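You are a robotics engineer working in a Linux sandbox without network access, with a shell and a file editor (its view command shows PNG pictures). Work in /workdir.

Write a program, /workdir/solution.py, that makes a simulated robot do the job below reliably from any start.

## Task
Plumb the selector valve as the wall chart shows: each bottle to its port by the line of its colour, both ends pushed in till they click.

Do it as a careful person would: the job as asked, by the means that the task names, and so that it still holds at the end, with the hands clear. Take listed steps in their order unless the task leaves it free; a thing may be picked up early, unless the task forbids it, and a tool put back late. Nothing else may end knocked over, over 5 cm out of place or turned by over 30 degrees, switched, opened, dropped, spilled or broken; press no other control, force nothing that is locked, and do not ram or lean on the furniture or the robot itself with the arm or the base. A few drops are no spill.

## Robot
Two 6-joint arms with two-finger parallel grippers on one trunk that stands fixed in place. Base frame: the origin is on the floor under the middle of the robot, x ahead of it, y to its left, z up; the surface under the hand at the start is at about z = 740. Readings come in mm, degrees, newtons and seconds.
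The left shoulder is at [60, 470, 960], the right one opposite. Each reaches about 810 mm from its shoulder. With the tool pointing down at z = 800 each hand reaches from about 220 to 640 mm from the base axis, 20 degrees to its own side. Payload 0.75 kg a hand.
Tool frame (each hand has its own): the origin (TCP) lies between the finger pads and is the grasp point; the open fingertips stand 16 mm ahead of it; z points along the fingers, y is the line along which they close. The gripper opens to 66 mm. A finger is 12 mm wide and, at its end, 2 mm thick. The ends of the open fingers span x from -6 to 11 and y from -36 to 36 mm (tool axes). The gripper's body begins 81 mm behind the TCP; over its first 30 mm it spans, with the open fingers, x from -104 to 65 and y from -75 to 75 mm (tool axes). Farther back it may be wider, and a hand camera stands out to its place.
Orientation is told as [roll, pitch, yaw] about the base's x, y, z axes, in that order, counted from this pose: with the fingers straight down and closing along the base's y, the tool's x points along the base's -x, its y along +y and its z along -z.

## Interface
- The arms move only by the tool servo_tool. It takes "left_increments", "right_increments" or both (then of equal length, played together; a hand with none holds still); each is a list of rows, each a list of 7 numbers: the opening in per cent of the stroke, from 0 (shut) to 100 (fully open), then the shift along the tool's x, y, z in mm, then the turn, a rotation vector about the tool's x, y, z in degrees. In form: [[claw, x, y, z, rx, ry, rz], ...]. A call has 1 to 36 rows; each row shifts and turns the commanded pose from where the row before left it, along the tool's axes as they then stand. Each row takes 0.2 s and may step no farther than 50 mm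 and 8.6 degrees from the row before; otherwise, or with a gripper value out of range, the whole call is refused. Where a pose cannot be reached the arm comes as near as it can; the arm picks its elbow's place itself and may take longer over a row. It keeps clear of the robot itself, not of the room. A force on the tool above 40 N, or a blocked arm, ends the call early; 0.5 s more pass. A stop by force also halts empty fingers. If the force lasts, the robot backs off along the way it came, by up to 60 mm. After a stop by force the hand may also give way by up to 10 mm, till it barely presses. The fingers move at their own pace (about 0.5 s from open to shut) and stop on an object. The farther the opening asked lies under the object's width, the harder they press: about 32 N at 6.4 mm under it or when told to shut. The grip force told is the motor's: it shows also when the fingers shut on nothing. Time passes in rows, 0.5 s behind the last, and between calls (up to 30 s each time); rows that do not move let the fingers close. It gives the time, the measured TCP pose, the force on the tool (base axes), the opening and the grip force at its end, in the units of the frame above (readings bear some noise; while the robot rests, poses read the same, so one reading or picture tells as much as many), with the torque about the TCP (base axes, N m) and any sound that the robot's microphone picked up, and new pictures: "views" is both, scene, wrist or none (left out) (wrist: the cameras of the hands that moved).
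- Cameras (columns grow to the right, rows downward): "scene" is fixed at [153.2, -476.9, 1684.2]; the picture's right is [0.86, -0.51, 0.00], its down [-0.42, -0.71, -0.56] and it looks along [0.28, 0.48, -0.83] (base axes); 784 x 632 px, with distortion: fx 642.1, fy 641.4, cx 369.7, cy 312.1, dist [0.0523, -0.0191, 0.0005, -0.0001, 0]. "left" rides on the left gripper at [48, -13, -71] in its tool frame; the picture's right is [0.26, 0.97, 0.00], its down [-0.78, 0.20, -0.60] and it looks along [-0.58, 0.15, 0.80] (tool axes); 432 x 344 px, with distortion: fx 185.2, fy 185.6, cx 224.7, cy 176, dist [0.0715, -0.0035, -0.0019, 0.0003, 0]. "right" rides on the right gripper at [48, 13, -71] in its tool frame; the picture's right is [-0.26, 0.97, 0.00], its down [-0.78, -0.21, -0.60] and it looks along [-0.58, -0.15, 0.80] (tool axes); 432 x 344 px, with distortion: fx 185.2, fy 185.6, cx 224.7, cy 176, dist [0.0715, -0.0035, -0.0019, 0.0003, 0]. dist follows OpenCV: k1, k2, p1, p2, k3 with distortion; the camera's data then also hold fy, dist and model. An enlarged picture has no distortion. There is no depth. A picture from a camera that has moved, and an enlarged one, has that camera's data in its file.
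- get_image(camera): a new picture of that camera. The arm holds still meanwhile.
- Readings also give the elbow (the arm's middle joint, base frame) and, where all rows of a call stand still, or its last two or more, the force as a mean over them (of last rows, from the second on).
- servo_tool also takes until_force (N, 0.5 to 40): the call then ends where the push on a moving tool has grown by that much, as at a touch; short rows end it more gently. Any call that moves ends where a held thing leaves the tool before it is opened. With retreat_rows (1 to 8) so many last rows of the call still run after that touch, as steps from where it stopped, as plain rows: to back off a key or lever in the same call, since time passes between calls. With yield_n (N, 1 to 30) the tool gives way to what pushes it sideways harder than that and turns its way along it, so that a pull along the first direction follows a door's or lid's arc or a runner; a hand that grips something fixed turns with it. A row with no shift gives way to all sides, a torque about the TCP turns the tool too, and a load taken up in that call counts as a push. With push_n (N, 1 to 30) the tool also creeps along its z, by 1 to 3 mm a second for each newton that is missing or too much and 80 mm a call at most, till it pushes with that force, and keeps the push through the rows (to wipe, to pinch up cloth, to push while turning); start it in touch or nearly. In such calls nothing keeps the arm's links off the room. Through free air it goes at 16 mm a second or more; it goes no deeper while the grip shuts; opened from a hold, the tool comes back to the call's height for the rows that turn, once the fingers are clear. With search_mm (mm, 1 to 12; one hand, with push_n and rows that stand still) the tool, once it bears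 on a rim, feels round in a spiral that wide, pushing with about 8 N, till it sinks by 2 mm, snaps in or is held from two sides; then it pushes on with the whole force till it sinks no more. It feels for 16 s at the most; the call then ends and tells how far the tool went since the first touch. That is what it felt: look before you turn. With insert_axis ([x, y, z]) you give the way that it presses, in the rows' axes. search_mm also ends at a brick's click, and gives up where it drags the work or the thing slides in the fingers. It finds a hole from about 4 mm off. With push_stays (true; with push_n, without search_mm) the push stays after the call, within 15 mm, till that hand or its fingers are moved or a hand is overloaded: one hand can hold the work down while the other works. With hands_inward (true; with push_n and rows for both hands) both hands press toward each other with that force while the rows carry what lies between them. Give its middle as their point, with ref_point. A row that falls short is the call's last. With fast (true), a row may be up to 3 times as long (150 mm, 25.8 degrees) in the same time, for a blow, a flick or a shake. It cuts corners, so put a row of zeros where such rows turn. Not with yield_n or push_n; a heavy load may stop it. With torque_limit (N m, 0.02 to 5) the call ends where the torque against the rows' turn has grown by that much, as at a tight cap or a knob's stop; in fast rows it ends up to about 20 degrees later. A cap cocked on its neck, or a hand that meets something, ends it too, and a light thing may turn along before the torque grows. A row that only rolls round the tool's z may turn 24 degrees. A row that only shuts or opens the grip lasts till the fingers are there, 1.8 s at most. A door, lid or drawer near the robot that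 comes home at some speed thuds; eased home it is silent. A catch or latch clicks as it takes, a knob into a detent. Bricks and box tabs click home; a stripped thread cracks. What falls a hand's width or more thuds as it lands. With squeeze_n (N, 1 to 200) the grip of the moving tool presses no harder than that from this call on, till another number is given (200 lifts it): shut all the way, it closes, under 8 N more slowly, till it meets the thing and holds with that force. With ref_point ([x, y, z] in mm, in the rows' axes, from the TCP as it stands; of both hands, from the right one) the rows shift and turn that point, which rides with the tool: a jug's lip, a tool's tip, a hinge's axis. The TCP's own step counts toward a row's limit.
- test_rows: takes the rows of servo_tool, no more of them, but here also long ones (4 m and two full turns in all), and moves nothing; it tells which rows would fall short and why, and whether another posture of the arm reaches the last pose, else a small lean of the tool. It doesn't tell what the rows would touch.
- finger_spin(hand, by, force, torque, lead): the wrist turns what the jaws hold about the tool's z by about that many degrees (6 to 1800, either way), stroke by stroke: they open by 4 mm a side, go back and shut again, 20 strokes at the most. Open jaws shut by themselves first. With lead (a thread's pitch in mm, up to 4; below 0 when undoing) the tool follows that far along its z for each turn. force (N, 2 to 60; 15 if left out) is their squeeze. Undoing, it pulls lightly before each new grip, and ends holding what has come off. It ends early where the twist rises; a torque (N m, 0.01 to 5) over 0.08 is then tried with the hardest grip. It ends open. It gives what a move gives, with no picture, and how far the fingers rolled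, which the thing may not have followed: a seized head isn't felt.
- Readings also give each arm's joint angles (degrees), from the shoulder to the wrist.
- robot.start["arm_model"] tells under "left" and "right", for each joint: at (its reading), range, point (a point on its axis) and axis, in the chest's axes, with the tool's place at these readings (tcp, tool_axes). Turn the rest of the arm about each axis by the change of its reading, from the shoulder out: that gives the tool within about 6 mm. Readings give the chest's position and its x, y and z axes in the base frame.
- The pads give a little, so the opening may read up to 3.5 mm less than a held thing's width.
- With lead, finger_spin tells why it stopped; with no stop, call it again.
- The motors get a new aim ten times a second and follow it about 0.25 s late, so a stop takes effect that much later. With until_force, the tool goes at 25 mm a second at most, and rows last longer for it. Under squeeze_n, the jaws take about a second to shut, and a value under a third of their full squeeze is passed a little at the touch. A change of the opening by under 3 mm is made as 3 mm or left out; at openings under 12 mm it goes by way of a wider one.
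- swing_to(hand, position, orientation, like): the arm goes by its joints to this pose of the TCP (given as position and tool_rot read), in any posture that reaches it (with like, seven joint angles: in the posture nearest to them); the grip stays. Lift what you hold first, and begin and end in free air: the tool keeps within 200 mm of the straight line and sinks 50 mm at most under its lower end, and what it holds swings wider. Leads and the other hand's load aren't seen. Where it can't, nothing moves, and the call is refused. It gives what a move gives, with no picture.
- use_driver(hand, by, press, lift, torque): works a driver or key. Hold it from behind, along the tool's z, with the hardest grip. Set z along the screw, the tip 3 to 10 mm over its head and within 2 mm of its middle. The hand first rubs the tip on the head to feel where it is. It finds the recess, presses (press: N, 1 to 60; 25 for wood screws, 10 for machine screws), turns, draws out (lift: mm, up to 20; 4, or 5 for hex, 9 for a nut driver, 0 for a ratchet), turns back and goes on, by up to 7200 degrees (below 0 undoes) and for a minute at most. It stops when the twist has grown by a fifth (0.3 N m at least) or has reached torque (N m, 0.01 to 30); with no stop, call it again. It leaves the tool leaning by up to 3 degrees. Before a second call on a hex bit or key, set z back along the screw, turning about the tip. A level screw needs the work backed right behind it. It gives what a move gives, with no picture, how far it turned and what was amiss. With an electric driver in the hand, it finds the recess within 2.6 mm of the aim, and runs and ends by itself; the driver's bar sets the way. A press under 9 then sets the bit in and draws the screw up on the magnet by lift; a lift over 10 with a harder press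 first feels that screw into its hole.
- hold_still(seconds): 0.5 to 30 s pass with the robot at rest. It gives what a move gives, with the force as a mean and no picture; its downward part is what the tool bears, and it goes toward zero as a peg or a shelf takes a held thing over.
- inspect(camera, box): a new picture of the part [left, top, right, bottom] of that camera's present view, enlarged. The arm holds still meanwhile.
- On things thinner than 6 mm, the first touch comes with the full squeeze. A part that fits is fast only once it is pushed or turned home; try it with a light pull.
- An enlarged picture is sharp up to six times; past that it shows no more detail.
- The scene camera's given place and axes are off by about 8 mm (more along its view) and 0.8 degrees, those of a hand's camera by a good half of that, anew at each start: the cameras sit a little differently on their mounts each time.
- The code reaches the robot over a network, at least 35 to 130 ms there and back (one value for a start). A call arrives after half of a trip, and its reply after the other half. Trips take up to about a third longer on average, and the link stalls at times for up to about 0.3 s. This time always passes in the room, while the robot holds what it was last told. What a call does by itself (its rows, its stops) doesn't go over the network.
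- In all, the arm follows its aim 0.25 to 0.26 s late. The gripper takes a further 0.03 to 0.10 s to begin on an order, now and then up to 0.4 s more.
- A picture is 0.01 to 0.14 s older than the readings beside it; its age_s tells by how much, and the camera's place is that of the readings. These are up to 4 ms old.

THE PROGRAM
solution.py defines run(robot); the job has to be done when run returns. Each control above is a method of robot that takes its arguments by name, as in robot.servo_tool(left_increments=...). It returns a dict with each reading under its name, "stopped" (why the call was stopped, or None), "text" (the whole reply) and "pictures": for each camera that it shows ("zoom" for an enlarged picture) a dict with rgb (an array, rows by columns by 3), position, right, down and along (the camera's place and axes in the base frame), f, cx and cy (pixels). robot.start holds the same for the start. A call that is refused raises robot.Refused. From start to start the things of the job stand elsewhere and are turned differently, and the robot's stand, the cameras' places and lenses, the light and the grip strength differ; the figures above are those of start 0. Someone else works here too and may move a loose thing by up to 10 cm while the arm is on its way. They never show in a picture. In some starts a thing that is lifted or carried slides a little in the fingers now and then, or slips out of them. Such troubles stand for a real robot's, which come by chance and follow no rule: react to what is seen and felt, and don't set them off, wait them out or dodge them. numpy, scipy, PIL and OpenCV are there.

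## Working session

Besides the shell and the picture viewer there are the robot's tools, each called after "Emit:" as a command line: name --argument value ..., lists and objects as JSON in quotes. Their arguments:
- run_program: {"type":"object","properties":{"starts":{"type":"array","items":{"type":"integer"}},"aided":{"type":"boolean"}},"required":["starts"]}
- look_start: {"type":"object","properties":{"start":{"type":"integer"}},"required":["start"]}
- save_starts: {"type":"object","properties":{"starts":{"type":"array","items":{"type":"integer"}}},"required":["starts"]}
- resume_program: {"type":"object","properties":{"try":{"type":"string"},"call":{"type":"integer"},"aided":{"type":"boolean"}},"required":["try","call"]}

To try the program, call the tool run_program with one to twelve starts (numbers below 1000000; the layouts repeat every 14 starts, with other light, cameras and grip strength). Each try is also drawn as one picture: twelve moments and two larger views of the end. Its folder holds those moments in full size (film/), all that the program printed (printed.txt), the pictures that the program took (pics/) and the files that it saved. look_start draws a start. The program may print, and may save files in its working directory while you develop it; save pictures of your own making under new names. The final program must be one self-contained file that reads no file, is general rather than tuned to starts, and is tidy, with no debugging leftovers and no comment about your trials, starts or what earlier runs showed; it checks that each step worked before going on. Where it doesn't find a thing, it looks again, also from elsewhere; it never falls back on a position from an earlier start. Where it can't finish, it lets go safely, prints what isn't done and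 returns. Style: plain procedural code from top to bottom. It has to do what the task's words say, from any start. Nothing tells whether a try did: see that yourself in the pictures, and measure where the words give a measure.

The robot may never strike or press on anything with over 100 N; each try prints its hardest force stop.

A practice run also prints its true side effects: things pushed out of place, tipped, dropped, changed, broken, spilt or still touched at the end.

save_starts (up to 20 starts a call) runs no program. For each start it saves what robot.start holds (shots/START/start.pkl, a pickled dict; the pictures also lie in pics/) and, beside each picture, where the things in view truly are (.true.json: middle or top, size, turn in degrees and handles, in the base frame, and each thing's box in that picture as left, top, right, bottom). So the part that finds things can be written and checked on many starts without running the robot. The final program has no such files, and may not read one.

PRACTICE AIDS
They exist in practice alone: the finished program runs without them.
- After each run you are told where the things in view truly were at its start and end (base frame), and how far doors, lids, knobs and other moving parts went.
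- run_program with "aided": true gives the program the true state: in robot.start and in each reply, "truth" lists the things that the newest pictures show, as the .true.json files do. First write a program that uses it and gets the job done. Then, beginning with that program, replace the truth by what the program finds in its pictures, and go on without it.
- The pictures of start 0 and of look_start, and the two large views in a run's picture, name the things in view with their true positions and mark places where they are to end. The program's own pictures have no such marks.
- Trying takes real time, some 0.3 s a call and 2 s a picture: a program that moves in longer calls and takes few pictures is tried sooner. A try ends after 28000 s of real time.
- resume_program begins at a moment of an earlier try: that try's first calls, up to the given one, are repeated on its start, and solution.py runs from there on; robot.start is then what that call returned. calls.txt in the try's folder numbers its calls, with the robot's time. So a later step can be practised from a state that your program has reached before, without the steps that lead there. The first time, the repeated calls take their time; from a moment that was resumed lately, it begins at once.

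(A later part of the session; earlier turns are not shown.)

Emit:
run_program --starts '[6000,6001,6002,6003,6004,6005,6006,6007,6008,6009,6010,6011]'

```text
start 6000: the program ran to its end; ended at 719 s after 543 calls; force stops 0; side effects: none; picture: runs/061_start6000/film.png
truly, at the start (base frame, mm): green line middle [236.0, 55.0, 743.0]; green connector middle [233.0, 296.0, 747.0], turned -4.0 degrees; green connector middle [238.0, -186.0, 747.0], turned -8.0 degrees; red line middle [265.0, 126.0, 743.0]; red connector middle [257.0, 366.0, 747.0], turned -10.0 degrees; red connector middle [274.0, -115.0, 747.0], turned -3.0 degrees; purple line middle [311.0, 42.0, 743.0]; purple connector middle [318.0, 282.0, 747.0], turned -9.0 degrees; purple connector middle [304.0, -199.0, 747.0], turned -6.0 degrees; yellow line middle [362.0, 112.0, 743.0]; yellow connector middle [358.0, 353.0, 747.0], turned -6.0 degrees; yellow connector middle [365.0, -129.0, 747.0], turned -5.0 degrees; blue line middle [457.0, 139.0, 743.0]; blue connector middle [470.0, 380.0, 747.0], turned -9.0 degrees; blue connector middle [444.0, -101.0, 747.0], turned -10.0 degrees; selector valve middle [577.0, -76.0, 797.0], turned -86.0 degrees
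truly, at the end (base frame, mm): green line middle [444.0, 51.0, 764.0]; green connector middle [555.0, 211.0, 779.0], turned 6.0 degrees; green connector middle [516.0, -123.0, 780.0], turned 111.0 degrees; red line middle [442.0, 139.0, 763.0]; red connector middle [545.0, 311.0, 780.0], turned -51.0 degrees; red connector middle [510.0, -37.0, 780.0], turned -96.0 degrees; purple line middle [424.0, 29.0, 756.0]; purple connector middle [567.0, 112.0, 780.0], turned -83.0 degrees; purple connector middle [513.0, -80.0, 780.0], turned -129.0 degrees; yellow line middle [420.0, 141.0, 756.0]; yellow connector middle [551.0, 261.0, 780.0], turned 84.0 degrees; yellow connector middle [506.0, 6.0, 780.0], turned -90.0 degrees; blue line middle [448.0, 2.0, 756.0]; blue connector middle [561.0, 161.0, 780.0], turned -9.0 degrees; blue connector middle [518.0, -166.0, 780.0], turned 107.0 degrees; rotor plate middle [385.0, -515.0, 744.0], turned -90.0 degrees
all five lines are plugged in at both ends

start 6001: the program ran to its end; ended at 632 s after 511 calls; force stops 0; side effects: none; picture: runs/061_start6001/film.png
truly, at the start (base frame, mm): green line middle [221.0, -35.0, 743.0]; green connector middle [200.0, 205.0, 747.0], turned 1.0 degrees; green connector middle [242.0, -275.0, 747.0], turned -3.0 degrees; red line middle [276.0, -46.0, 743.0]; red connector middle [265.0, 194.0, 747.0], turned -10.0 degrees; red connector middle [287.0, -287.0, 747.0], turned -3.0 degrees; purple line middle [311.0, -31.0, 743.0]; purple connector middle [296.0, 209.0, 747.0], turned -4.0 degrees; purple connector middle [326.0, -271.0, 747.0], turned -1.0 degrees; yellow line middle [359.0, -10.0, 743.0]; yellow connector middle [359.0, 231.0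, 747.0], turned -9.0 degrees; yellow connector middle [359.0, -251.0, 747.0], turned -8.0 degrees; blue line middle [422.0, -60.0, 743.0]; blue connector middle [452.0, 179.0, 747.0], turned -13.0 degrees; blue connector middle [392.0, -299.0, 747.0], turned -14.0 degrees; selector valve middle [533.0, -176.0, 797.0], turned -110.0 degrees
truly, at the end (base frame, mm): green line middle [383.0, -16.0, 762.0]; green connector middle [504.0, 132.0, 780.0], turned 23.0 degrees; green connector middle [458.0, -194.0, 780.0], turned -136.0 degrees; red line middle [392.0, 64.0, 762.0]; red connector middle [484.0, 230.0, 780.0], turned 51.0 degrees; red connector middle [487.0, -113.0, 780.0], turned -144.0 degrees; purple line middle [381.0, -36.0, 758.0]; purple connector middle [524.0, 35.0, 780.0], turned -79.0 degrees; purple connector middle [473.0, -154.0, 780.0], turned -140.0 degrees; yellow line middle [386.0, 57.0, 757.0]; yellow connector middle [495.0, 182.0, 780.0], turned 85.0 degrees; yellow connector middle [502.0, -73.0, 780.0], turned -111.0 degrees; blue line middle [381.0, -62.0, 757.0]; blue connector middle [514.0, 83.0, 780.0], turned -14.0 degrees; blue connector middle [443.0, -234.0, 780.0], turned -124.0 degrees; selector valve middle [533.0, -176.0, 797.0], turned -110.0 degrees
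all five lines are plugged in at both ends

start 6002: the program ran to its end; ended at 642 s after 532 calls; force stops 0; side effects: none; picture: runs/061_start6002/film.png
truly, at the start (base frame, mm): green line middle [222.0, -102.0, 743.0]; green connector middle [220.0, 139.0, 747.0], turned -4.0 degrees; green connector middle [224.0, -342.0, 747.0], turned -8.0 degrees; red line middle [274.0, -87.0, 743.0]; red connector middle [285.0, 153.0, 747.0], turned -15.0 degrees; red connector middle [263.0, -328.0, 747.0], turned -8.0 degrees; purple line middle [329.0, -42.0, 743.0]; purple connector middle [329.0, 199.0, 747.0], turned -7.0 degrees; purple connector middle [330.0, -283.0, 747.0], turned -5.0 degrees; yellow line middle [359.0, -60.0, 743.0]; yellow connector middle [359.0, 181.0, 747.0], turned -9.0 degrees; yellow connector middle [359.0, -301.0, 747.0], turned -8.0 degrees; blue line middle [391.0, -107.0, 743.0]; blue connector middle [394.0, 134.0, 747.0], turned -6.0 degrees; blue connector middle [388.0, -347.0, 747.0], turned -8.0 degrees; bottle station middle [568.0, 85.0, 826.0], turned -68.0 degrees
truly, at the end (base frame, mm): green line middle [389.0, -85.0, 762.0]; green connector middle [509.0, 61.0, 779.0], turned -61.0 degrees; green connector middle [476.0, -250.0, 780.0], turned 180.0 degrees; red line middle [390.0, -12.0, 761.0]; red connector middle [471.0, 153.0, 780.0], turned -16.0 degrees; red connector middle [509.0, -171.0, 780.0], turned -131.0 degrees; purple line middle [401.0, -110.0, 759.0]; purple connector middle [547.0, -32.0, 780.0], turned -68.0 degrees; purple connector middle [492.0, -210.0, 780.0], turned -156.0 degrees; yellow line middle [394.0, -24.0, 757.0]; yellow connector middle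 [490.0, 107.0, 780.0], turned -22.0 degrees; yellow connector middle [525.0, -131.0, 779.0], turned -132.0 degrees; blue line middle [392.0, -128.0, 757.0]; blue connector middle [528.0, 15.0, 780.0], turned -67.0 degrees; blue connector middle [460.0, -290.0, 780.0], turned -135.0 degrees; selector valve middle [552.0, -235.0, 797.0], turned -113.0 degrees
all five lines are plugged in at both ends

start 6003: the program ran to its end; ended at 602 s after 467 calls; force stops 0; side effects: none; picture: runs/061_start6003/film.png
truly, at the start (base frame, mm): green line middle [311.0, -94.0, 743.0]; green connector middle [295.0, 146.0, 747.0], turned 0.0 degrees; green connector middle [328.0, -334.0, 747.0], turned -4.0 degrees; red line middle [375.0, -71.0, 743.0]; red connector middle [372.0, 170.0, 747.0], turned -12.0 degrees; red connector middle [378.0, -312.0, 747.0], turned -5.0 degrees; purple line middle [419.0, -87.0, 743.0]; purple connector middle [415.0, 154.0, 747.0], turned -6.0 degrees; purple connector middle [423.0, -328.0, 747.0], turned -4.0 degrees; yellow line middle [454.0, -11.0, 743.0]; yellow connector middle [443.0, 230.0, 747.0], turned -4.0 degrees; yellow connector middle [466.0, -251.0, 747.0], turned -3.0 degrees; blue line middle [495.0, -104.0, 743.0]; blue connector middle [489.0, 137.0, 747.0], turned -4.0 degrees; blue connector middle [502.0, -345.0, 747.0], turned -5.0 degrees; selector valve middle [612.0, -220.0, 797.0], turned -87.0 degrees
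truly, at the end (base frame, mm): green line middle [460.0, -105.0, 764.0]; green connector middle [562.0, 60.0, 779.0], turned -78.0 degrees; green connector middle [550.0, -267.0, 780.0], turned 102.0 degrees; red line middle [458.0, -14.0, 761.0]; red connector middle [549.0, 159.0, 779.0], turned -18.0 degrees; red connector middle [545.0, -181.0, 780.0], turned -58.0 degrees; purple line middle [443.0, -131.0, 757.0]; purple connector middle [574.0, -39.0, 780.0], turned -81.0 degrees; purple connector middle [548.0, -224.0, 780.0], turned -87.0 degrees; yellow line middle [459.0, -48.0, 756.0]; yellow connector middle [555.0, 109.0, 780.0], turned -72.0 degrees; yellow connector middle [544.0, -138.0, 780.0], turned -96.0 degrees; blue line middle [463.0, -148.0, 757.0]; blue connector middle [568.0, 10.0, 779.0], turned -80.0 degrees; blue connector middle [552.0, -309.0, 780.0], turned 101.0 degrees; selector valve middle [613.0, -220.0, 797.0], turned -87.0 degrees
all five lines are plugged in at both ends

start 6004: the program ran to its end; ended at 591 s after 478 calls; force stops 0; side effects: none; picture: runs/061_start6004/film.png
truly, at the start (base frame, mm): green line middle [270.0, 69.0, 743.0]; green connector middle [249.0, 308.0, 747.0], turned 1.0 degrees; green connector middle [291.0, -171.0, 747.0], turned -3.0 degrees; red line middle [326.0, 55.0, 743.0]; red connector middle [313.0, 295.0, 747.0], turned -9.0 degrees; red connector middle [339.0, -186.0, 747.0], turned -2.0 degrees; purple line middle [367.0, 107.0, 743.0]; purple connector middle [354.0, 347.0, 747.0], turned -4.0 degrees; purple connector middle [379.0, -134.0, 747.0], turned -2.0 degrees; yellow line middle [407.0, 73.0, 743.0]; yellow connector middle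 [405.0, 314.0, 747.0], turned -6.0 degrees; yellow connector middle [409.0, -167.0, 747.0], turned -6.0 degrees; blue line middle [454.0, 138.0, 743.0]; blue connector middle [475.0, 378.0, 747.0], turned -11.0 degrees; blue connector middle [432.0, -102.0, 747.0], turned -12.0 degrees; bottle station middle [587.0, 235.0, 826.0], turned -77.0 degrees
truly, at the end (base frame, mm): green line middle [424.0, 53.0, 763.0]; green connector middle [524.0, 221.0, 779.0], turned 27.0 degrees; green connector middle [510.0, -117.0, 780.0], turned -149.0 degrees; red line middle [418.0, 140.0, 762.0]; red connector middle [503.0, 319.0, 780.0], turned -30.0 degrees; red connector middle [511.0, -31.0, 779.0], turned -101.0 degrees; purple line middle [412.0, 30.0, 756.0]; purple connector middle [546.0, 124.0, 780.0], turned -6.0 degrees; purple connector middle [511.0, -74.0, 780.0], turned -96.0 degrees; yellow line middle [402.0, 134.0, 756.0]; yellow connector middle [513.0, 270.0, 780.0], turned 39.0 degrees; yellow connector middle [512.0, 12.0, 780.0], turned -92.0 degrees; blue line middle [429.0, 4.0, 756.0]; blue connector middle [536.0, 172.0, 780.0], turned -55.0 degrees; blue connector middle [510.0, -160.0, 779.0], turned -129.0 degrees; bottle station middle [587.0, 235.0, 826.0], turned -77.0 degrees
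all five lines are plugged in at both ends

start 6005: the program ran to its end; ended at 617 s after 482 calls; force stops 0; side effects: none; picture: runs/061_start6005/film.png
truly, at the start (base frame, mm): green line middle [236.0, 53.0, 743.0]; green connector middle [223.0, 293.0, 747.0], turned -1.0 degrees; green connector middle [248.0, -188.0, 747.0], turned -5.0 degrees; red line middle [284.0, 49.0, 743.0]; red connector middle [285.0, 290.0, 747.0], turned -13.0 degrees; red connector middle [282.0, -192.0, 747.0], turned -6.0 degrees; purple line middle [326.0, 17.0, 743.0]; purple connector middle [329.0, 257.0, 747.0], turned -8.0 degrees; purple connector middle [324.0, -224.0, 747.0], turned -5.0 degrees; yellow line middle [359.0, 40.0, 743.0]; yellow connector middle [359.0, 281.0, 747.0], turned -9.0 degrees; yellow connector middle [359.0, -201.0, 747.0], turned -8.0 degrees; blue line middle [398.0, 42.0, 743.0]; blue connector middle [398.0, 283.0, 747.0], turned -5.0 degrees; blue connector middle [398.0, -199.0, 747.0], turned -7.0 degrees; selector valve middle [533.0, -111.0, 797.0], turned -106.0 degrees
truly, at the end (base frame, mm): green line middle [346.0, 33.0, 762.0]; green connector middle [428.0, 182.0, 780.0], turned 25.0 degrees; green connector middle [460.0, -135.0, 779.0], turned 147.0 degrees; red line middle [365.0, 120.0, 768.0]; red connector middle [432.0, 282.0, 780.0], turned 93.0 degrees; red connector middle [483.0, -52.0, 780.0], turned -111.0 degrees; purple line middle [330.0, 2.0, 756.0]; purple connector middle [423.0, 83.0, 780.0], turned 34.0 degrees; purple connector middle [472.0, -93.0, 780.0], turned -157.0 degrees; yellow line middle [352.0, 107.0, 759.0]; yellow connector middle [430.0,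 232.0, 780.0], turned -63.0 degrees; yellow connector middle [496.0, -11.0, 780.0], turned -108.0 degrees; blue line middle [337.0, -16.0, 756.0]; blue connector middle [425.0, 133.0, 780.0], turned -86.0 degrees; blue connector middle [448.0, -176.0, 780.0], turned -127.0 degrees; bottle station middle [492.0, 179.0, 826.0], turned -93.0 degrees
all five lines are plugged in at both ends

start 6006: the program ran to its end; ended at 610 s after 502 calls; force stops 0; side effects: none; picture: runs/061_start6006/film.png
truly, at the start (base frame, mm): green line middle [237.0, 9.0, 743.0]; green connector middle [227.0, 250.0, 747.0], turned -2.0 degrees; green connector middle [247.0, -232.0, 747.0], turned -6.0 degrees; red line middle [272.0, -30.0, 743.0]; red connector middle [261.0, 210.0, 747.0], turned -10.0 degrees; red connector middle [283.0, -271.0, 747.0], turned -3.0 degrees; purple line middle [327.0, -22.0, 743.0]; purple connector middle [325.0, 219.0, 747.0], turned -7.0 degrees; purple connector middle [328.0, -263.0, 747.0], turned -4.0 degrees; yellow line middle [358.0, -55.0, 743.0]; yellow connector middle [356.0, 186.0, 747.0], turned -7.0 degrees; yellow connector middle [359.0, -295.0, 747.0], turned -6.0 degrees; blue line middle [395.0, -23.0, 743.0]; blue connector middle [392.0, 218.0, 747.0], turned -5.0 degrees; blue connector middle [397.0, -263.0, 747.0], turned -6.0 degrees; selector valve middle [601.0, -161.0, 797.0], turned -83.0 degrees
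truly, at the end (base frame, mm): green line middle [415.0, -73.0, 763.0]; green connector middle [482.0, 107.0, 779.0], turned 41.0 degrees; green connector middle [543.0, -212.0, 780.0], turned -81.0 degrees; red line middle [392.0, 8.0, 763.0]; red connector middle [435.0, 195.0, 780.0], turned 38.0 degrees; red connector middle [531.0, -127.0, 780.0], turned -75.0 degrees; purple line middle [417.0, -100.0, 758.0]; purple connector middle [529.0, 19.0, 780.0], turned -61.0 degrees; purple connector middle [537.0, -170.0, 780.0], turned 180.0 degrees; yellow line middle [384.0, -2.0, 756.0]; yellow connector middle [458.0, 151.0, 780.0], turned -5.0 degrees; yellow connector middle [526.0, -84.0, 780.0], turned -131.0 degrees; blue line middle [430.0, -117.0, 757.0]; blue connector middle [505.0, 63.0, 780.0], turned -60.0 degrees; blue connector middle [548.0, -255.0, 780.0], turned -108.0 degrees; bottle station middle [539.0, 138.0, 826.0], turned -62.0 degrees
all five lines are plugged in at both ends

start 6007: the program ran to its end; ended at 616 s after 488 calls; force stops 0; side effects: none; picture: runs/061_start6007/film.png
truly, at the start (base frame, mm): green line middle [223.0, -7.0, 743.0]; green connector middle [222.0, 234.0, 747.0], turned -4.0 degrees; green connector middle [225.0, -248.0, 747.0], turned -8.0 degrees; red line middle [269.0, 35.0, 743.0]; red connector middle [273.0, 276.0, 747.0], turned -13.0 degrees; red connector middle [266.0, -205.0, 747.0], turned -6.0 degrees; purple line middle [305.0, 41.0, 743.0]; purple connector middle [306.0, 281.0, 747.0], turned -7.0 degrees; purple connector middle [305.0, -200.0, 747.0], turned -5.0 degrees; yellow line middle [354.0, -39.0, 743.0]; yellow connector middle [348.0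, 201.0, 747.0], turned -5.0 degrees; yellow connector middle [361.0, -280.0, 747.0], turned -5.0 degrees; blue line middle [431.0, -12.0, 743.0]; blue connector middle [446.0, 229.0, 747.0], turned -9.0 degrees; blue connector middle [416.0, -252.0, 747.0], turned -11.0 degrees; bottle station middle [544.0, 148.0, 826.0], turned -81.0 degrees
truly, at the end (base frame, mm): green line middle [398.0, -37.0, 765.0]; green connector middle [480.0, 138.0, 780.0], turned 29.0 degrees; green connector middle [499.0, -194.0, 780.0], turned -82.0 degrees; red line middle [387.0, 53.0, 763.0]; red connector middle [464.0, 236.0, 780.0], turned 36.0 degrees; red connector middle [477.0, -111.0, 780.0], turned -129.0 degrees; purple line middle [376.0, -67.0, 756.0]; purple connector middle [496.0, 40.0, 780.0], turned -75.0 degrees; purple connector middle [487.0, -153.0, 780.0], turned -158.0 degrees; yellow line middle [363.0, 45.0, 755.0]; yellow connector middle [473.0, 188.0, 780.0], turned 63.0 degrees; yellow connector middle [465.0, -70.0, 780.0], turned -116.0 degrees; blue line middle [408.0, -87.0, 756.0]; blue connector middle [489.0, 89.0, 780.0], turned -75.0 degrees; blue connector middle [510.0, -236.0, 780.0], turned -116.0 degrees; bottle station middle [545.0, 148.0, 826.0], turned -81.0 degrees
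all five lines are plugged in at both ends

start 6008: the program ran to its end; ended at 625 s after 496 calls; force stops 0; side effects: none; picture: runs/061_start6008/film.png
truly, at the start (base frame, mm): green line middle [216.0, 63.0, 743.0]; green connector middle [230.0, 304.0, 747.0], turned -8.0 degrees; green connector middle [202.0, -177.0, 747.0], turned -11.0 degrees; red line middle [276.0, 81.0, 743.0]; red connector middle [267.0, 322.0, 747.0], turned -10.0 degrees; red connector middle [285.0, -160.0, 747.0], turned -3.0 degrees; purple line middle [385.0, 40.0, 743.0]; purple connector middle [325.0, 260.0, 747.0], turned -15.0 degrees; purple connector middle [438.0, -186.0, 747.0], turned -12.0 degrees; yellow line middle [412.0, 102.0, 743.0]; yellow connector middle [364.0, 338.0, 747.0], turned 0.0 degrees; yellow connector middle [461.0, -133.0, 747.0], turned 5.0 degrees; blue line middle [382.0, 53.0, 744.0]; blue connector middle [437.0, 270.0, 747.0], turned -170.0 degrees; blue connector middle [345.0, -165.0, 747.0], turned -20.0 degrees; selector valve middle [581.0, -67.0, 797.0], turned -87.0 degrees
truly, at the end (base frame, mm): green line middle [429.0, 56.0, 763.0]; green connector middle [524.0, 218.0, 780.0], turned 35.0 degrees; green connector middle [519.0, -112.0, 780.0], turned 138.0 degrees; red line middle [435.0, 148.0, 763.0]; red connector middle [526.0, 318.0, 780.0], turned 78.0 degrees; red connector middle [515.0, -27.0, 780.0], turned -85.0 degrees; purple line middle [402.0, 29.0, 755.0]; purple connector middle [522.0, 118.0, 780.0], turned 36.0 degrees; purple connector middle [517.0, -69.0, 780.0], turned 129.0 degrees; yellow line middle [426.0, 119.0, 755.0]; yellow connector middle [525.0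, 268.0, 780.0], turned -2.0 degrees; yellow connector middle [514.0, 16.0, 780.0], turned -88.0 degrees; blue line middle [430.0, 18.0, 758.0]; blue connector middle [522.0, 168.0, 780.0], turned 5.0 degrees; blue connector middle [521.0, -155.0, 780.0], turned 163.0 degrees; rotor plate middle [385.0, -515.0, 744.0], turned -90.0 degrees
all five lines are plugged in at both ends

start 6009: the program ran to its end; ended at 644 s after 511 calls; force stops 0; side effects: none; picture: runs/061_start6009/film.png
truly, at the start (base frame, mm): green line middle [213.0, 49.0, 743.0]; green connector middle [225.0, 289.0, 747.0], turned -7.0 degrees; green connector middle [200.0, -192.0, 747.0], turned -11.0 degrees; red line middle [257.0, 82.0, 743.0]; red connector middle [264.0, 323.0, 747.0], turned -14.0 degrees; red connector middle [249.0, -159.0, 747.0], turned -7.0 degrees; purple line middle [301.0, 107.0, 743.0]; purple connector middle [302.0, 347.0, 747.0], turned -7.0 degrees; purple connector middle [301.0, -134.0, 747.0], turned -5.0 degrees; yellow line middle [341.0, 76.0, 743.0]; yellow connector middle [340.0, 316.0, 747.0], turned -7.0 degrees; yellow connector middle [343.0, -165.0, 747.0], turned -6.0 degrees; blue line middle [392.0, 111.0, 743.0]; blue connector middle [385.0, 352.0, 747.0], turned -4.0 degrees; blue connector middle [399.0, -130.0, 747.0], turned -5.0 degrees; selector valve middle [528.0, -65.0, 797.0], turned -101.0 degrees
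truly, at the end (base frame, mm): green line middle [421.0, 97.0, 766.0]; green connector middle [547.0, 240.0, 779.0], turned 44.0 degrees; green connector middle [458.0, -96.0, 780.0], turned 134.0 degrees; red line middle [447.0, 183.0, 767.0]; red connector middle [576.0, 335.0, 780.0], turned -95.0 degrees; red connector middle [473.0, -11.0, 779.0], turned -110.0 degrees; purple line middle [381.0, 78.0, 756.0]; purple connector middle [518.0, 144.0, 780.0], turned 17.0 degrees; purple connector middle [465.0, -54.0, 780.0], turned -139.0 degrees; yellow line middle [420.0, 192.0, 756.0]; yellow connector middle [562.0, 288.0, 780.0], turned 70.0 degrees; yellow connector middle [480.0, 31.0, 779.0], turned -102.0 degrees; blue line middle [407.0, 48.0, 757.0]; blue connector middle [533.0, 192.0, 780.0], turned -24.0 degrees; blue connector middle [450.0, -138.0, 780.0], turned -121.0 degrees; rotor plate middle [385.0, -515.0, 744.0], turned -90.0 degrees
all five lines are plugged in at both ends

start 6010: the program ran to its end; ended at 681 s after 518 calls; force stops 0; side effects: none; picture: runs/061_start6010/film.png
truly, at the start (base frame, mm): green line middle [208.0, -24.0, 743.0]; green connector middle [195.0, 217.0, 747.0], turned -1.0 degrees; green connector middle [221.0, -264.0, 747.0], turned -5.0 degrees; red line middle [266.0, -55.0, 743.0]; red connector middle [279.0, 186.0, 747.0], turned -12.0 degrees; red connector middle [252.0, -295.0, 747.0], turned -7.0 degrees; purple line middle [294.0, 11.0, 743.0]; purple connector middle [324.0, 250.0, 747.0], turned -15.0 degrees; purple connector middle [264.0, -228.0, 747.0], turned -10.0 degrees; yellow line middle [358.0, -20.0, 743.0]; yellow connector middle [362.0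, 221.0, 747.0], turned -8.0 degrees; yellow connector middle [354.0, -260.0, 747.0], turned -7.0 degrees; blue line middle [439.0, -54.0, 743.0]; blue connector middle [460.0, 186.0, 747.0], turned -11.0 degrees; blue connector middle [418.0, -293.0, 747.0], turned -12.0 degrees; bottle station middle [580.0, 120.0, 826.0], turned -99.0 degrees
truly, at the end (base frame, mm): green line middle [406.0, -17.0, 763.0]; green connector middle [516.0, 130.0, 780.0], turned 169.0 degrees; green connector middle [480.0, -199.0, 780.0], turned 128.0 degrees; red line middle [426.0, 72.0, 765.0]; red connector middle [531.0, 228.0, 780.0], turned -98.0 degrees; red connector middle [497.0, -114.0, 780.0], turned -103.0 degrees; purple line middle [379.0, -40.0, 756.0]; purple connector middle [501.0, 31.0, 780.0], turned -92.0 degrees; purple connector middle [489.0, -157.0, 780.0], turned -170.0 degrees; yellow line middle [405.0, 70.0, 757.0]; yellow connector middle [525.0, 179.0, 780.0], turned -77.0 degrees; yellow connector middle [505.0, -73.0, 780.0], turned -115.0 degrees; blue line middle [395.0, -66.0, 756.0]; blue connector middle [509.0, 80.0, 780.0], turned -70.0 degrees; blue connector middle [471.0, -241.0, 779.0], turned -126.0 degrees; selector valve middle [552.0, -169.0, 797.0], turned -101.0 degrees
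all five lines are plugged in at both ends

start 6011: the program ran to its end; ended at 606 s after 499 calls; force stops 0; side effects: none; picture: runs/061_start6011/film.png
truly, at the start (base frame, mm): green line middle [273.0, 28.0, 743.0]; green connector middle [269.0, 269.0, 747.0], turned -3.0 degrees; green connector middle [277.0, -213.0, 747.0], turned -10.0 degrees; red line middle [298.0, -41.0, 743.0]; red connector middle [261.0, 197.0, 747.0], turned 5.0 degrees; red connector middle [332.0, -280.0, 747.0], turned 7.0 degrees; purple line middle [371.0, 36.0, 743.0]; purple connector middle [365.0, 277.0, 747.0], turned -6.0 degrees; purple connector middle [377.0, -204.0, 747.0], turned -3.0 degrees; yellow line middle [409.0, -27.0, 743.0]; yellow connector middle [414.0, 214.0, 747.0], turned -3.0 degrees; yellow connector middle [406.0, -267.0, 747.0], turned -1.0 degrees; blue line middle [426.0, 37.0, 743.0]; blue connector middle [428.0, 278.0, 747.0], turned -5.0 degrees; blue connector middle [420.0, -204.0, 747.0], turned -6.0 degrees; selector valve middle [561.0, -166.0, 797.0], turned -97.0 degrees
truly, at the end (base frame, mm): green line middle [442.0, -20.0, 763.0]; green connector middle [573.0, 121.0, 779.0], turned -42.0 degrees; green connector middle [493.0, -201.0, 780.0], turned -99.0 degrees; red line middle [458.0, 69.0, 763.0]; red connector middle [584.0, 221.0, 780.0], turned -9.0 degrees; red connector middle [502.0, -115.0, 780.0], turned -128.0 degrees; purple line middle [416.0, -39.0, 756.0]; purple connector middle [563.0, 22.0, 779.0], turned -89.0 degrees; purple connector middle [498.0, -158.0, 780.0], turned -69.0 degrees; yellow line middle [435.0, 67.0, 755.0]; yellow connector middle [579.0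, 171.0, 780.0], turned 19.0 degrees; yellow connector middle [507.0, -73.0, 779.0], turned -161.0 degrees; blue line middle [435.0, -67.0, 756.0]; blue connector middle [568.0, 72.0, 780.0], turned -88.0 degrees; blue connector middle [487.0, -243.0, 779.0], turned -176.0 degrees; selector valve middle [562.0, -166.0, 797.0], turned -97.0 degrees
all five lines are plugged in at both ends
```

```bash
cd /workdir && cp final.py old/final11.py && for d in runs/061_*; do echo "$d: $(cat $d/printed.txt | tr '\n' '|')"; done
```

```text
runs/061_start6000: all five lines are plugged in at both ends|
runs/061_start6001: all five lines are plugged in at both ends|
runs/061_start6002: all five lines are plugged in at both ends|
runs/061_start6003: all five lines are plugged in at both ends|
runs/061_start6004: all five lines are plugged in at both ends|
runs/061_start6005: all five lines are plugged in at both ends|
runs/061_start6006: all five lines are plugged in at both ends|
runs/061_start6007: all five lines are plugged in at both ends|
runs/061_start6008: all five lines are plugged in at both ends|
runs/061_start6009: all five lines are plugged in at both ends|
runs/061_start6010: all five lines are plugged in at both ends|
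runs/061_start6011: all five lines are plugged in at both ends|
```

View /workdir/runs/061_start6008/film.png

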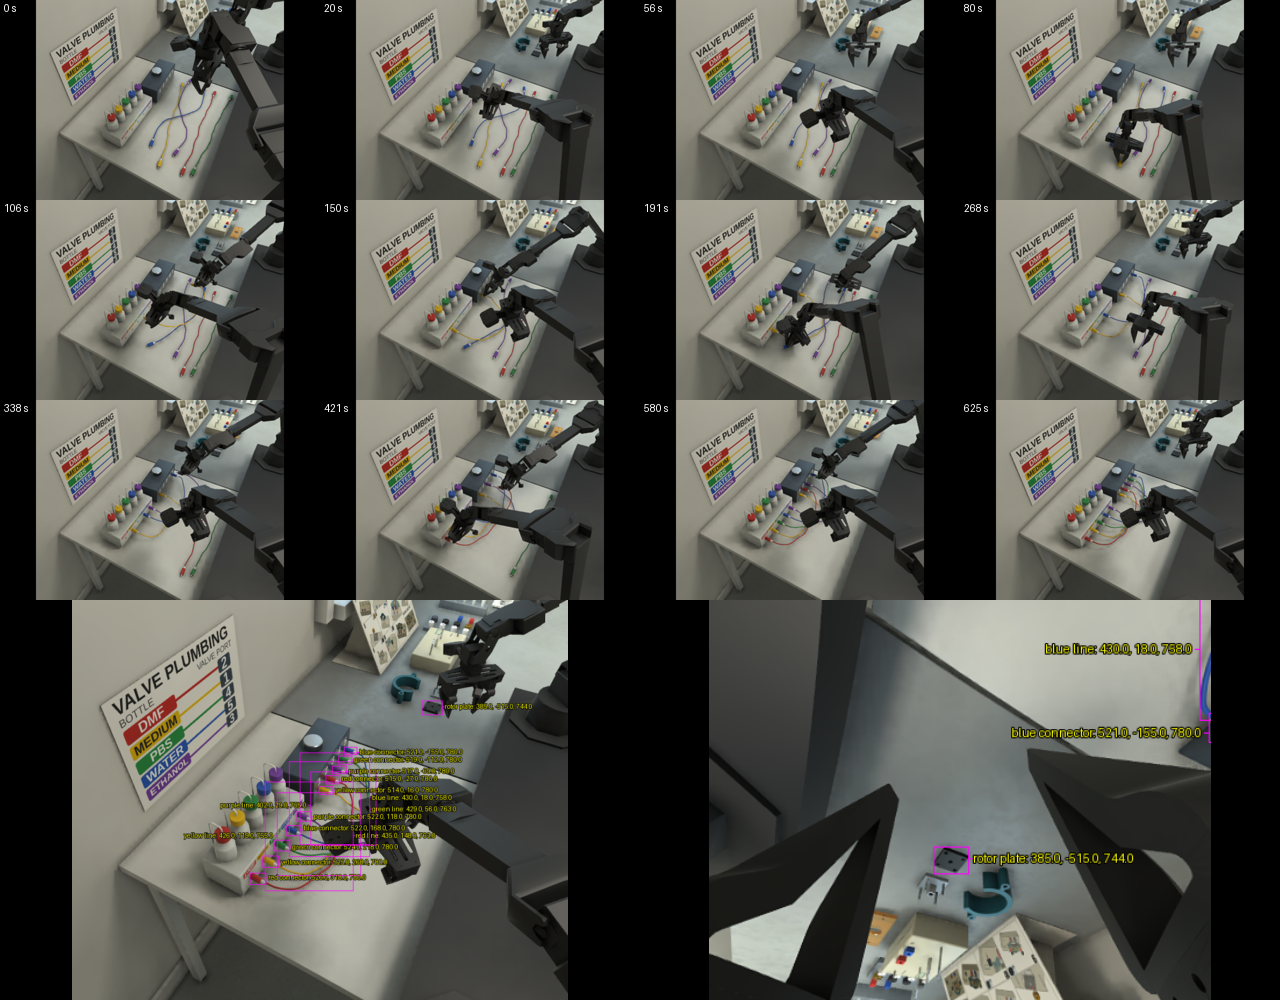

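```bash
cd /workdir && sed -n 1,420p solution.py
```

```text
"""Plumb the selector valve as the wall chart shows.

The robot reads the chart, then looks at the bottle station and the valve from several sides, which also shows
the errors of each arm's readings.  Line by line, the left hand takes the station's end and the right hand the
valve's end; each aims its plug by its own camera, pushes it in till it clicks and sees that it stands home.

Units are mm, degrees and newtons.  A pose is a pair (position, axes); the axes are the columns of a matrix.
"""
from itertools import permutations, product
from types import SimpleNamespace

import cv2
import numpy as np
from scipy.optimize import least_squares
from scipy.spatial.transform import Rotation

HANDS = ("left", "right")
SIDE = {"left": 1.0, "right": -1.0}
UP = np.array([0.0, 0.0, 1.0])
TOOL_DOWN = np.diag([-1.0, 1.0, -1.0])
TABLE = 740.0
TIP = np.array([9.0, 0.0, 15.5])        # tool frame: midway between the fingertip corners that face the camera
FINGER_SLANT = 0.41                     # of a finger's edge that faces the camera, x over z
PEEPHOLE = np.array([0.0, 0.0, -12.0])  # the middle of the gap through which the camera looks over a held plug
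JOINTS = [0, 1, 3, 4, 5, 6]

# How far friction and weight let each joint trail its command, turning down and turning up.
PLAY = np.array([[-0.12, -1.8, -0.7, -0.18, -0.1, -0.15], [0.2, -0.25, 0.05, 0.12, 0.28, 0.18]])
STIFFNESS = np.array([2.4, 2.8, 3.0, 1.7, 1.7, 0.5])                        # N m for each degree that a joint trails
ERROR_SPREAD = np.array([1.0, 1.5, 1.5, 2.5, 2.5, 2.5, 0.7, 0.7, 0.7])      # of joint readings and the camera's turn

# Edges of one half of a gripper that is a little open, and points on both halves, in its tool frame.
OUTLINE = (((-6, 16, 16), (-28, 36, -55)), ((11, 16, 16), (28, 36, -55)), ((-22, 0, -78), (-22, 75, -78)),
           ((22, 0, -78), (22, 75, -78)), ((-22, 75, -106), (22, 75, -106)), ((-48, 22, -96), (-85, 22, -96)),
           ((-106, 22, -124), (-106, 22, -143)), ((72, 0, -74), (72, 35, -74)), ((-35, 35, -140), (-35, 35, -200)))
HULL = np.concatenate([np.linspace(a, b, 5) * [1, side, 1] for side in (-1, 1) for a, b in OUTLINE])
BULK = HULL[HULL[:, 2] < -30]           # the same without the ends of the fingers
STAND = (-500, -700, 0), (190, 700, 840)        # a box round the robot's stand, with a margin

HUES = {"red": 0.0, "yellow": 44.0, "green": 133.0, "blue": 222.0, "purple": 270.0}

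# A plug's frame lies in the middle of its eight-sided body, with x along the pin.
PLUG_RADIUS = 6.5
PLUG_HALF = 13.0
PIN_END = 23.0
COLLAR_END = -23.0
HOME = -7.8                             # how far out from the face the end of a pin is that has clicked in
PLUG_BOX = np.array(list(product((COLLAR_END - 6, PIN_END), (-7, 7), (-7, 7))))

# A face's frame lies in the middle of its row of sockets: x to the right, y up, z out towards the robot.
# Over each socket is a mark: a coloured label on the bottle station, a number on the valve.
FACE_OF = {"left": "station", "right": "valve"}
SOCKET_HEIGHT = 40.0
FACES = {"station": dict(width=270.0, pitch=50.0, mark_size=(46.0, 16.0),
                         boxes=[((-135, -40, -100), (135, 39, 0)), ((-125, 39, -75), (125, 135, -26))]),
         "valve": dict(width=240.0, pitch=43.1, mark_size=(17.6, 24.0),
                       boxes=[((-120, -40, -100), (120, 53, 0)), ((-25, 53, -75), (25, 76, -25))])}
MARK_PLACE = {**{colour: (0.0, 24.0) for colour in HUES},
              1: (-0.1, 26.6), 2: (-0.1, 27.4), 3: (0.7, 27.9), 4: (0.8, 27.6), 5: (-0.2, 28.4)}

# How far a face may be from where it is thought to be, along and about the base's axes.
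FACE_UNKNOWN = np.array([100, 100, 100, 3, 3, 30.0])
FACE_MOVED = np.array([100, 100, 1.5, 0.3, 0.3, 30])
FACE_KNOWN = np.array([2, 2, 2, 0.3, 0.3, 0.3])

DIGITS = """
..###... .+####.. ..####.. ....##+. .######.
.####... .######. .######. ...####. .######.
.+.##... .#+..##. .##..##+ ..+####. .##.....
...##... .....##. .....##. ..##+##. .##+#+..
...##... ....##+. ...###+. .##.+##. .######.
...##... ...###.. ...####. +#+.+##. .#+..##+
...##... ..##+... .....##+ ######## .....+#+
...##... .##+.... +##..+#+ ######## +#+..##+
.++####. +######. .######. ....+##. .######.
+######+ .######+ ..####+. .....#+. ..####..
"""
GLYPHS = np.array([[[".+#".index(c) / 2 for c in word] for word in row.split()]
                   for row in DIGITS.strip().splitlines()], np.float32).transpose(1, 0, 2)


class Trouble(Exception):
    """A step did not work."""


# ---------------------------------------------------------------- geometry

def turn(vector):
    return Rotation.from_rotvec(vector, degrees=True).as_matrix()


def turn_vector(matrix):
    return Rotation.from_matrix(matrix).as_rotvec(degrees=True)


def unit(vector):
    return vector / np.linalg.norm(vector)


def heading(vector):
    return np.degrees(np.arctan2(vector[1], vector[0]))


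def swing(start, end):
    """The shortest turn that takes one direction into another."""
    axis = np.cross(unit(start), unit(end))
    sine = max(np.linalg.norm(axis), 1e-9)
    return turn(axis / sine * np.degrees(np.arctan2(sine, unit(start) @ unit(end))))


def tool_axes(yaw, tilt, lean=0.0):
    """Fingers tilted forward along a heading, the hand leaning sideways about that heading."""
    return turn([0, 0, yaw]) @ turn([lean, 0, 0]) @ turn([0, -tilt, 0]) @ TOOL_DOWN


def chain(outer, inner):
    return outer[0] + outer[1] @ inner[0], outer[1] @ inner[1]


def inverse(pose):
    return -pose[1].T @ pose[0], pose[1].T


def placed(pose, points):
    return pose[0] + np.asarray(points, float) @ pose[1].T


# ---------------------------------------------------------------- arm model

def forward(arm, angles):
    """The tool's pose at these joint angles, its Jacobian and the joints' places."""
    shift, axes, lines = np.zeros(3), np.eye(3), []
    for point, axis, change in zip(arm.points, arm.axes, angles - arm.rest):
        lines.append((shift + axes @ point, axes @ axis))
        step = cv2.Rodrigues(axis * np.radians(change))[0]
        shift, axes = shift + axes @ (point - step @ point), axes @ step
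    pose = chain((shift, axes), arm.rest_pose)
    points, directions = np.array(lines).transpose(1, 0, 2)
    return pose, np.hstack([np.radians(np.cross(directions, pose[0] - points)), directions]).T, points


def solve(arm, pose, seed):
    """Joint angles near the seed that give the pose, or None."""
    angles = np.array(seed, float)
    for _ in range(40):
        at, jacobian, _ = forward(arm, angles)
        off = np.r_[pose[0] - at[0], turn_vector(pose[1] @ at[1].T)]
        if np.abs(off).max() < 0.005:
            return angles
        step = np.linalg.lstsq(jacobian, off, rcond=1e-6)[0]
        angles += step * min(1.0, 15.0 / max(np.abs(step).max(), 1e-9))
    return None


def new_arm(start, hand):
    """An arm's model and state.

    errors holds what its joint readings lack and how its camera is turned, aim is its commanded pose,
    and held is the pose of the plug between its fingers, in the tool frame.
    """
    model = start["arm_model"][hand]
    chest = np.array(start["chest position"])
    arm = SimpleNamespace(
        hand=hand, points=np.array(model["point"])[JOINTS] + chest,
        axes=np.array([unit(np.array(model["axis"][j])) for j in JOINTS]),
        rest=np.array(model["at"])[JOINTS], limits=np.array(model["range"])[JOINTS],
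        rest_pose=(np.array(model["tcp"]) + chest, Rotation.from_matrix(np.array(model["tool_axes"]).T).as_matrix()),
        errors=np.zeros(9), camera_shift=np.zeros(3), play=PLAY.copy(), claw=100.0,
        held=None, sightings=[], clutter=np.zeros((0, 3)))
    take_reading(arm, start)
    arm.aim = forward(arm, arm.angles)[0]
    arm.mount = chain(inverse(arm.aim), camera_pose(start["pictures"][hand]))
    return arm


def take_reading(arm, reply):
    """Keep an arm's readings.  The joint angles are worked out from the tool's pose, which is told more finely."""
    hand = arm.hand
    axes = Rotation.from_euler("xyz", reply[hand + "_tool_rot"], degrees=True).as_matrix() @ TOOL_DOWN
    rough = np.array(reply[hand + "_joint angles"])[JOINTS]
    fine = solve(arm, (np.array(reply[hand + "_position"]), axes), rough)
    arm.angles = rough if fine is None else fine
    arm.gap = reply[hand + "_finger_gap"]


def tool_pose(arm):
    return forward(arm, arm.angles + arm.errors[:6])[0]


def eye_pose(arm, angles, errors):
    """The pose of a hand's camera.  Its turn is counted about the fingertips, whose place in its view is known."""
    twist = turn(errors[6:])
    mount = TIP + twist @ (arm.mount[0] + arm.camera_shift - TIP), twist @ arm.mount[1]
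    return chain(forward(arm, angles + errors[:6])[0], mount)


# ---------------------------------------------------------------- pictures

def camera_pose(picture):
    axes = np.array([picture["right"], picture["down"], picture["along"]], float).T
    return np.array(picture["position"], float), Rotation.from_matrix(axes).as_matrix()


def white_point(picture):
    """The colour cast of a camera, from the bright and nearly grey parts of a picture."""
    pixels = picture["rgb"].reshape(-1, 3).astype(np.float32)
    top = pixels.max(1)
    grey = (top - pixels.min(1) < 0.3 * top) & (top >= np.percentile(top, 60)) & (top < 250)
    if grey.sum() < 200:
        return np.ones(3, np.float32)
    return np.median(pixels[grey] / pixels[grey].mean(1, keepdims=True), axis=0)


def make_view(cell, camera, picture):
    """A colour-balanced picture with its lens and the best known pose of its camera."""
    view = SimpleNamespace(image=picture["rgb"].astype(np.float32) / cell.white[camera], pose=camera_pose(picture),
                           focal=np.array([picture["f"], picture.get("fy", picture["f"])]),
                           centre=np.array([picture["cx"], picture["cy"]]),
                           dist=np.array(picture.get("dist", np.zeros(5)), float))
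    if camera in HANDS:
        arm = cell.arms[camera]
        angles = solve(arm, chain(view.pose, inverse(arm.mount)), arm.angles)
        view.angles = arm.angles if angles is None else angles
        view.tool, view.gap = forward(arm, view.angles + arm.errors[:6])[0], arm.gap
        view.pose = eye_pose(arm, view.angles, arm.errors)
    return view


def project(view, points):
    local = (np.asarray(points, float) - view.pose[0]) @ view.pose[1]
    x, y = np.moveaxis(local[..., :2] / np.maximum(local[..., 2:], 1.0), -1, 0)
    k1, k2, p1, p2, k3 = view.dist
    r2 = np.minimum(x * x + y * y, 4.0)
    radial = 1 + r2 * (k1 + r2 * (k2 + r2 * k3))
    bent = np.stack([x * radial + 2 * p1 * x * y + p2 * (r2 + 2 * x * x),
                     y * radial + p1 * (r2 + 2 * y * y) + 2 * p2 * x * y], -1)
    return bent * view.focal + view.centre


def in_view(view, points):
    pixels = project(view, points)
    return np.all((pixels > 0) & (pixels < view.image.shape[1::-1]))


def rays(view, pixels):
    plain = (np.asarray(pixels, float).reshape(-1, 1, 2) - view.centre) / view.focal
    flat = cv2.undistortPoints(plain, np.eye(3), view.dist).reshape(-1, 2)
    return np.c_[flat, np.ones(len(flat))] @ view.pose[1].T


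def pixels_per_mm(view, point):
    return view.focal[0] / max((point - view.pose[0]) @ view.pose[1][:, 2], 20.0)


def flatten(view, frame, x_range, y_range, scale):
    """The picture as it lies on the x-y plane of a frame, and each new pixel's x and y there."""
    x, y = np.meshgrid(np.arange(*x_range, 1 / scale), np.arange(*y_range[::-1], -1 / scale))
    return sample(view.image, project(view, placed(frame, np.stack([x, y, 0 * x], -1)))), np.stack([x, y], -1)


def colour_mask(image, colour, least=0.42, window=5, fade=0.5):
    """Pixels of one line colour; the mask's edge lies where the colour has faded to that share."""
    hue, saturation, value = cv2.split(cv2.cvtColor(cv2.GaussianBlur(image, (0, 0), 0.7), cv2.COLOR_RGB2HSV))
    near = np.abs((hue - HUES[colour] + 180) % 360 - 180) < (15 if colour == "blue" else 22)
    chroma = np.where(near, saturation * value, 0).astype(np.float32)
    sure = near & (saturation > least) & (chroma > 18)
    peak = cv2.dilate(np.where(sure, chroma, 0).astype(np.float32), np.ones((window, window)))
    return ((peak > 0) & (chroma > fade * peak)).astype(np.uint8)


def disc(radius):
    size = 2 * max(1, int(round(radius))) + 1
    return cv2.getStructuringElement(cv2.MORPH_ELLIPSE, (size, size))


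def sample(image, pixels):
    """The image's values at a table of pixels; zero outside it."""
    return cv2.remap(image, pixels.astype(np.float32), None, cv2.INTER_LINEAR)


def peak_offset(score, row, column):
    """Where the top of a peak lies within its pixel, as (columns, rows)."""
    if not (0 < row < score.shape[0] - 1 and 0 < column < score.shape[1] - 1):
        return np.zeros(2)
    lines = score[row, column - 1:column + 2], score[row - 1:row + 2, column]
    return np.array([0.5 * (a - c) / min(a - 2 * b + c, -1e-9) for a, b, c in lines])


# ---------------------------------------------------------------- fingertips

def fingertip_shift(view, gap):
    """How far the camera sits from where it is said to be, seen from the two fingertip corners; or None."""
    scale = 6.0
    plane = chain(view.tool, (TIP, np.eye(3)))
    x, y = np.meshgrid(np.arange(-7, 3, 1 / scale), np.arange(5, -5, -1 / scale))
    corners = []
    for side in (-1, 1):
        image, grid = flatten(view, plane, (-24, 21), (side * gap / 2 - 22, side * gap / 2 + 22), scale)
        darkness = 1 - np.clip(image.max(2) + np.ptp(image, axis=2), 0, 0.8 * np.percentile(image.max(2), 85)) / 255
        corner = (side * y > 0) & (x < -0.4 * np.maximum(side * y - 0.5, 0))
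        shape = cv2.GaussianBlur(corner.astype(np.float32), (0, 0), 1.2)
        score = cv2.matchTemplate(darkness.astype(np.float32), shape, cv2.TM_CCOEFF_NORMED)
        row, column = np.unravel_index(score.argmax(), score.shape)
        if score[row, column] < 0.8:
            return None
        corners.append(grid[row, column] - [x[0, 0], y[0, 0]] + peak_offset(score, row, column) * [1, -1] / scale)
    apart = corners[1] - corners[0]
    if abs(apart[0]) > 2.5 or not 0.75 < apart[1] / gap < 1.35:
        return None
    camera = chain(inverse(view.tool), view.pose)[0]
    middle = TIP + np.r_[np.mean(corners, axis=0), 0]
    return TIP - camera - (middle - camera) * gap / apart[1]


def past_finger(view, points):
    """Which of these points a hand's camera sees when it has to look past a finger to see between the two."""
    eye, points = (placed(inverse(view.tool), places) - TIP for places in (view.pose[0], points))
    beside = abs(eye[1]) - view.gap / 2
    share = beside / np.maximum((eye[1] - points[:, 1]) * np.sign(eye[1]), 1e-3)
    x, _, z = (eye + share[:, None] * (points - eye)).T
    return (beside < 0) | (share > 1.2) | (z * eye[0] > x * eye[2]) | (x > 0.5 + FINGER_SLANT * z)


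# ---------------------------------------------------------------- plugs

def plug_model():
    """Points on a plug's edges as (place, direction, both normals) and on its skin as (place, normal, coloured)."""
    ahead = np.array([1.0, 0.0, 0.0])
    rims = (PLUG_HALF, PLUG_RADIUS), (-PLUG_HALF, PLUG_RADIUS), (-PLUG_HALF, 3.8), (COLLAR_END, 2.0)
    edges, skin = [], []
    for angle in range(0, 360, 45):
        flat, next_flat, last, corner = (turn([angle + more, 0, 0])[:, 2] for more in (0, 45, -22.5, 22.5))
        front, back, neck, tail = [[x * ahead + radius * side / np.cos(np.pi / 8) for side in (last, corner)]
                                   for x, radius in rims]
        cone = unit(flat - 0.18 * ahead)
        for (a, b), normals, count in ((front, (flat, ahead), 4), (back, (flat, -ahead), 4), (neck, (cone, cone), 3),
                                       (tail, (cone, cone), 2), ((front[1], back[1]), (flat, next_flat), 8)):
            edges += [[a + (b - a) * share, unit(b - a), *normals] for share in (np.arange(count) + 0.5) / count]
        skin += [[x * ahead + radius * flat, flat, np.full(3, coloured)] for x, radius, coloured in
                 ((11, 6.5, 1), (4, 6.5, 1), (-4, 6.5, 1), (-11, 6.5, 1), (-16, 3.3, 0), (-20, 2.5, 0), (-27, 2, 1))]
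    return np.array(edges).transpose(1, 0, 2), np.array(skin).transpose(1, 0, 2)


PLUG_EDGES, PLUG_SKIN = plug_model()


def tint(image, colour):
    """How surely each pixel shows a line's colour, from 0 to 1."""
    hue, saturation, value = cv2.split(cv2.cvtColor(cv2.GaussianBlur(image, (0, 0), 0.7), cv2.COLOR_RGB2HSV))
    off = np.abs((hue - HUES[colour] + 180) % 360 - 180)
    return np.clip((25 - off) / 10, 0, 1) * np.clip((saturation * value / (value + 10) - 0.12) / 0.2, 0, 1)


def fit_plug(view, colour, guess, spread, seed=0):
    """Fit a plug's edges and colours to a view by narrowing down a cloud of poses.

    spread tells how far the guess may be off: along the line of sight, then along and about the plug's axes.
    Gives the pose and how well it fits, from 0 to 2.
    """
    random = np.random.default_rng(seed)
    (edges, directions, normals, next_normals), (skin, skin_normals, coloured) = PLUG_EDGES, PLUG_SKIN
    brightness, colouring = np.sqrt(view.image + 4), tint(view.image, colour)
    sight = np.r_[unit((guess[0] - view.pose[0]) @ guess[1]), 0, 0, 0] * spread[0]
    mean, cloud = np.zeros(6), np.diag(np.square(spread[1:])) + np.outer(sight, sight)
    weights = np.linalg.inv(cloud)
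    for count, blur in zip([900] + [300] * 13, np.geomspace(1.0, 0.1, 14)):
        blur = max(blur * pixels_per_mm(view, guess[0]), 0.8)
        smooth = cv2.GaussianBlur(brightness, (0, 0), blur)
        pose = chain(guess, (mean[:3], turn(mean[3:])))
        eye = (view.pose[0] - pose[0]) @ pose[1]
        facing = np.maximum(((eye - edges) * normals).sum(1), ((eye - edges) * next_normals).sum(1))
        seen = (facing > 0.05 * np.linalg.norm(eye)) & past_finger(view, placed(pose, edges))
        lit = (((eye - skin) * skin_normals).sum(1) > 0.3 * np.hypot(*eye[1:])) & past_finger(view, placed(pose, skin))
        if min(seen.sum(), lit.sum()) < 10:
            return guess, 0.0
        starts, ends = (project(view, placed(pose, edges[seen] + length * directions[seen])) for length in (0, 0.1))
        u, v = np.hsplit((ends - starts) / (np.linalg.norm(ends - starts, axis=1, keepdims=True) + 1e-9), 2)
        trials = np.r_[[mean], random.multivariate_normal(mean, cloud, count)]
        points = trials[:, None, :3] + np.r_[edges[seen], skin[lit]] @ turn(trials[:, 3:]).transpose(0, 2, 1)
        on_edges, on_skin = np.split(project(view, placed(guess, points)), [seen.sum()], axis=1)
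        x, y = (sample(cv2.Sobel(smooth, cv2.CV_32F, dx, 1 - dx), on_edges) * blur / 8 for dx in (1, 0))
        sharp = np.maximum(np.linalg.norm(x * v - y * u, axis=-1) - np.linalg.norm(x * u + y * v, axis=-1), 0)
        shade = sample(cv2.GaussianBlur(colouring, (0, 0), blur), on_skin)
        quality = (sharp / (sharp + 0.15)).mean(1) + 1 - np.abs(shade - coloured[lit, 0]).mean(1)
        best = trials[np.argsort(0.005 * (trials @ weights * trials).sum(1) - quality)[:25]]
        step = best.mean(0) - mean
        mean, cloud = mean + step, 0.25 * cloud + 0.75 * (np.cov(best.T) + 0.5 * np.outer(step, step))
    return chain(guess, (mean[:3], turn(mean[3:]))), quality[0]


def best_fit(view, colour, guesses, spread):
    """The best of several fits, fitted once more from where it ended."""
    fits = [fit_plug(view, colour, guess, spread, seed) for seed, guess in enumerate(guesses)]
    fits.append(fit_plug(view, colour, max(fits, key=lambda fit: fit[1])[0], 0.4 * np.array(spread)))
    return max(fits, key=lambda fit: fit[1])


def plug_guesses(view, colour, level):
    """Poses at which a plug of this colour seems to lie with its middle at that height, the likeliest first."""
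    colouring = tint(view.image, colour)
    mask = cv2.morphologyEx((colouring > 0.6).astype(np.uint8), cv2.MORPH_CLOSE, np.ones((2, 2)))
    if not len(rows):
        return []
    depth = (level - view.pose[0][2]) / np.minimum(rays(view, np.c_[columns, rows])[:, 2], -1e-3)
    thickness = np.zeros(mask.shape, np.float32)
    thickness[rows, columns] = cv2.distanceTransform(mask, cv2.DIST_L2, 5)[rows, columns] * depth / view.focal[0]
    pattern = np.array([[x, y, 0.0, weight / len(xs) / len(ys)] for xs, ys, weight in (
        (range(-10, 11, 2), (-4, 0, 4), 2.0), (range(-10, 11, 4), (-12, 12), -1.0), ((-27, -30, -33), range(-3, 4), 1.5),
        ((-19, -21), (-1, 0, 1), -0.5), ((26, 29, 32), (-2, 0, 2), -0.5)) for x in xs for y in ys])
    turns = turn([[0, 0, yaw] for yaw in range(0, 360, 10)])
    guesses = []
    for row, column in np.argwhere((thickness > 4.0) & (thickness < 14) & (thickness == cv2.dilate(thickness, disc(4)))):
        ray = rays(view, [column, row])[0]
        if unit(ray)[2] > -0.25:
            continue
        spot = view.pose[0] + ray * (level - view.pose[0][2]) / ray[2]
        poses = [(spot + shift * axes[:, 0], axes) for axes in turns for shift in (-8, -4, 0, 4, 8)]
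        likeness = sample(colouring, project(view, [placed(pose, pattern[:, :3]) for pose in poses])) @ pattern[:, 3]
        guesses.append((likeness.max(), poses[likeness.argmax()]))
```

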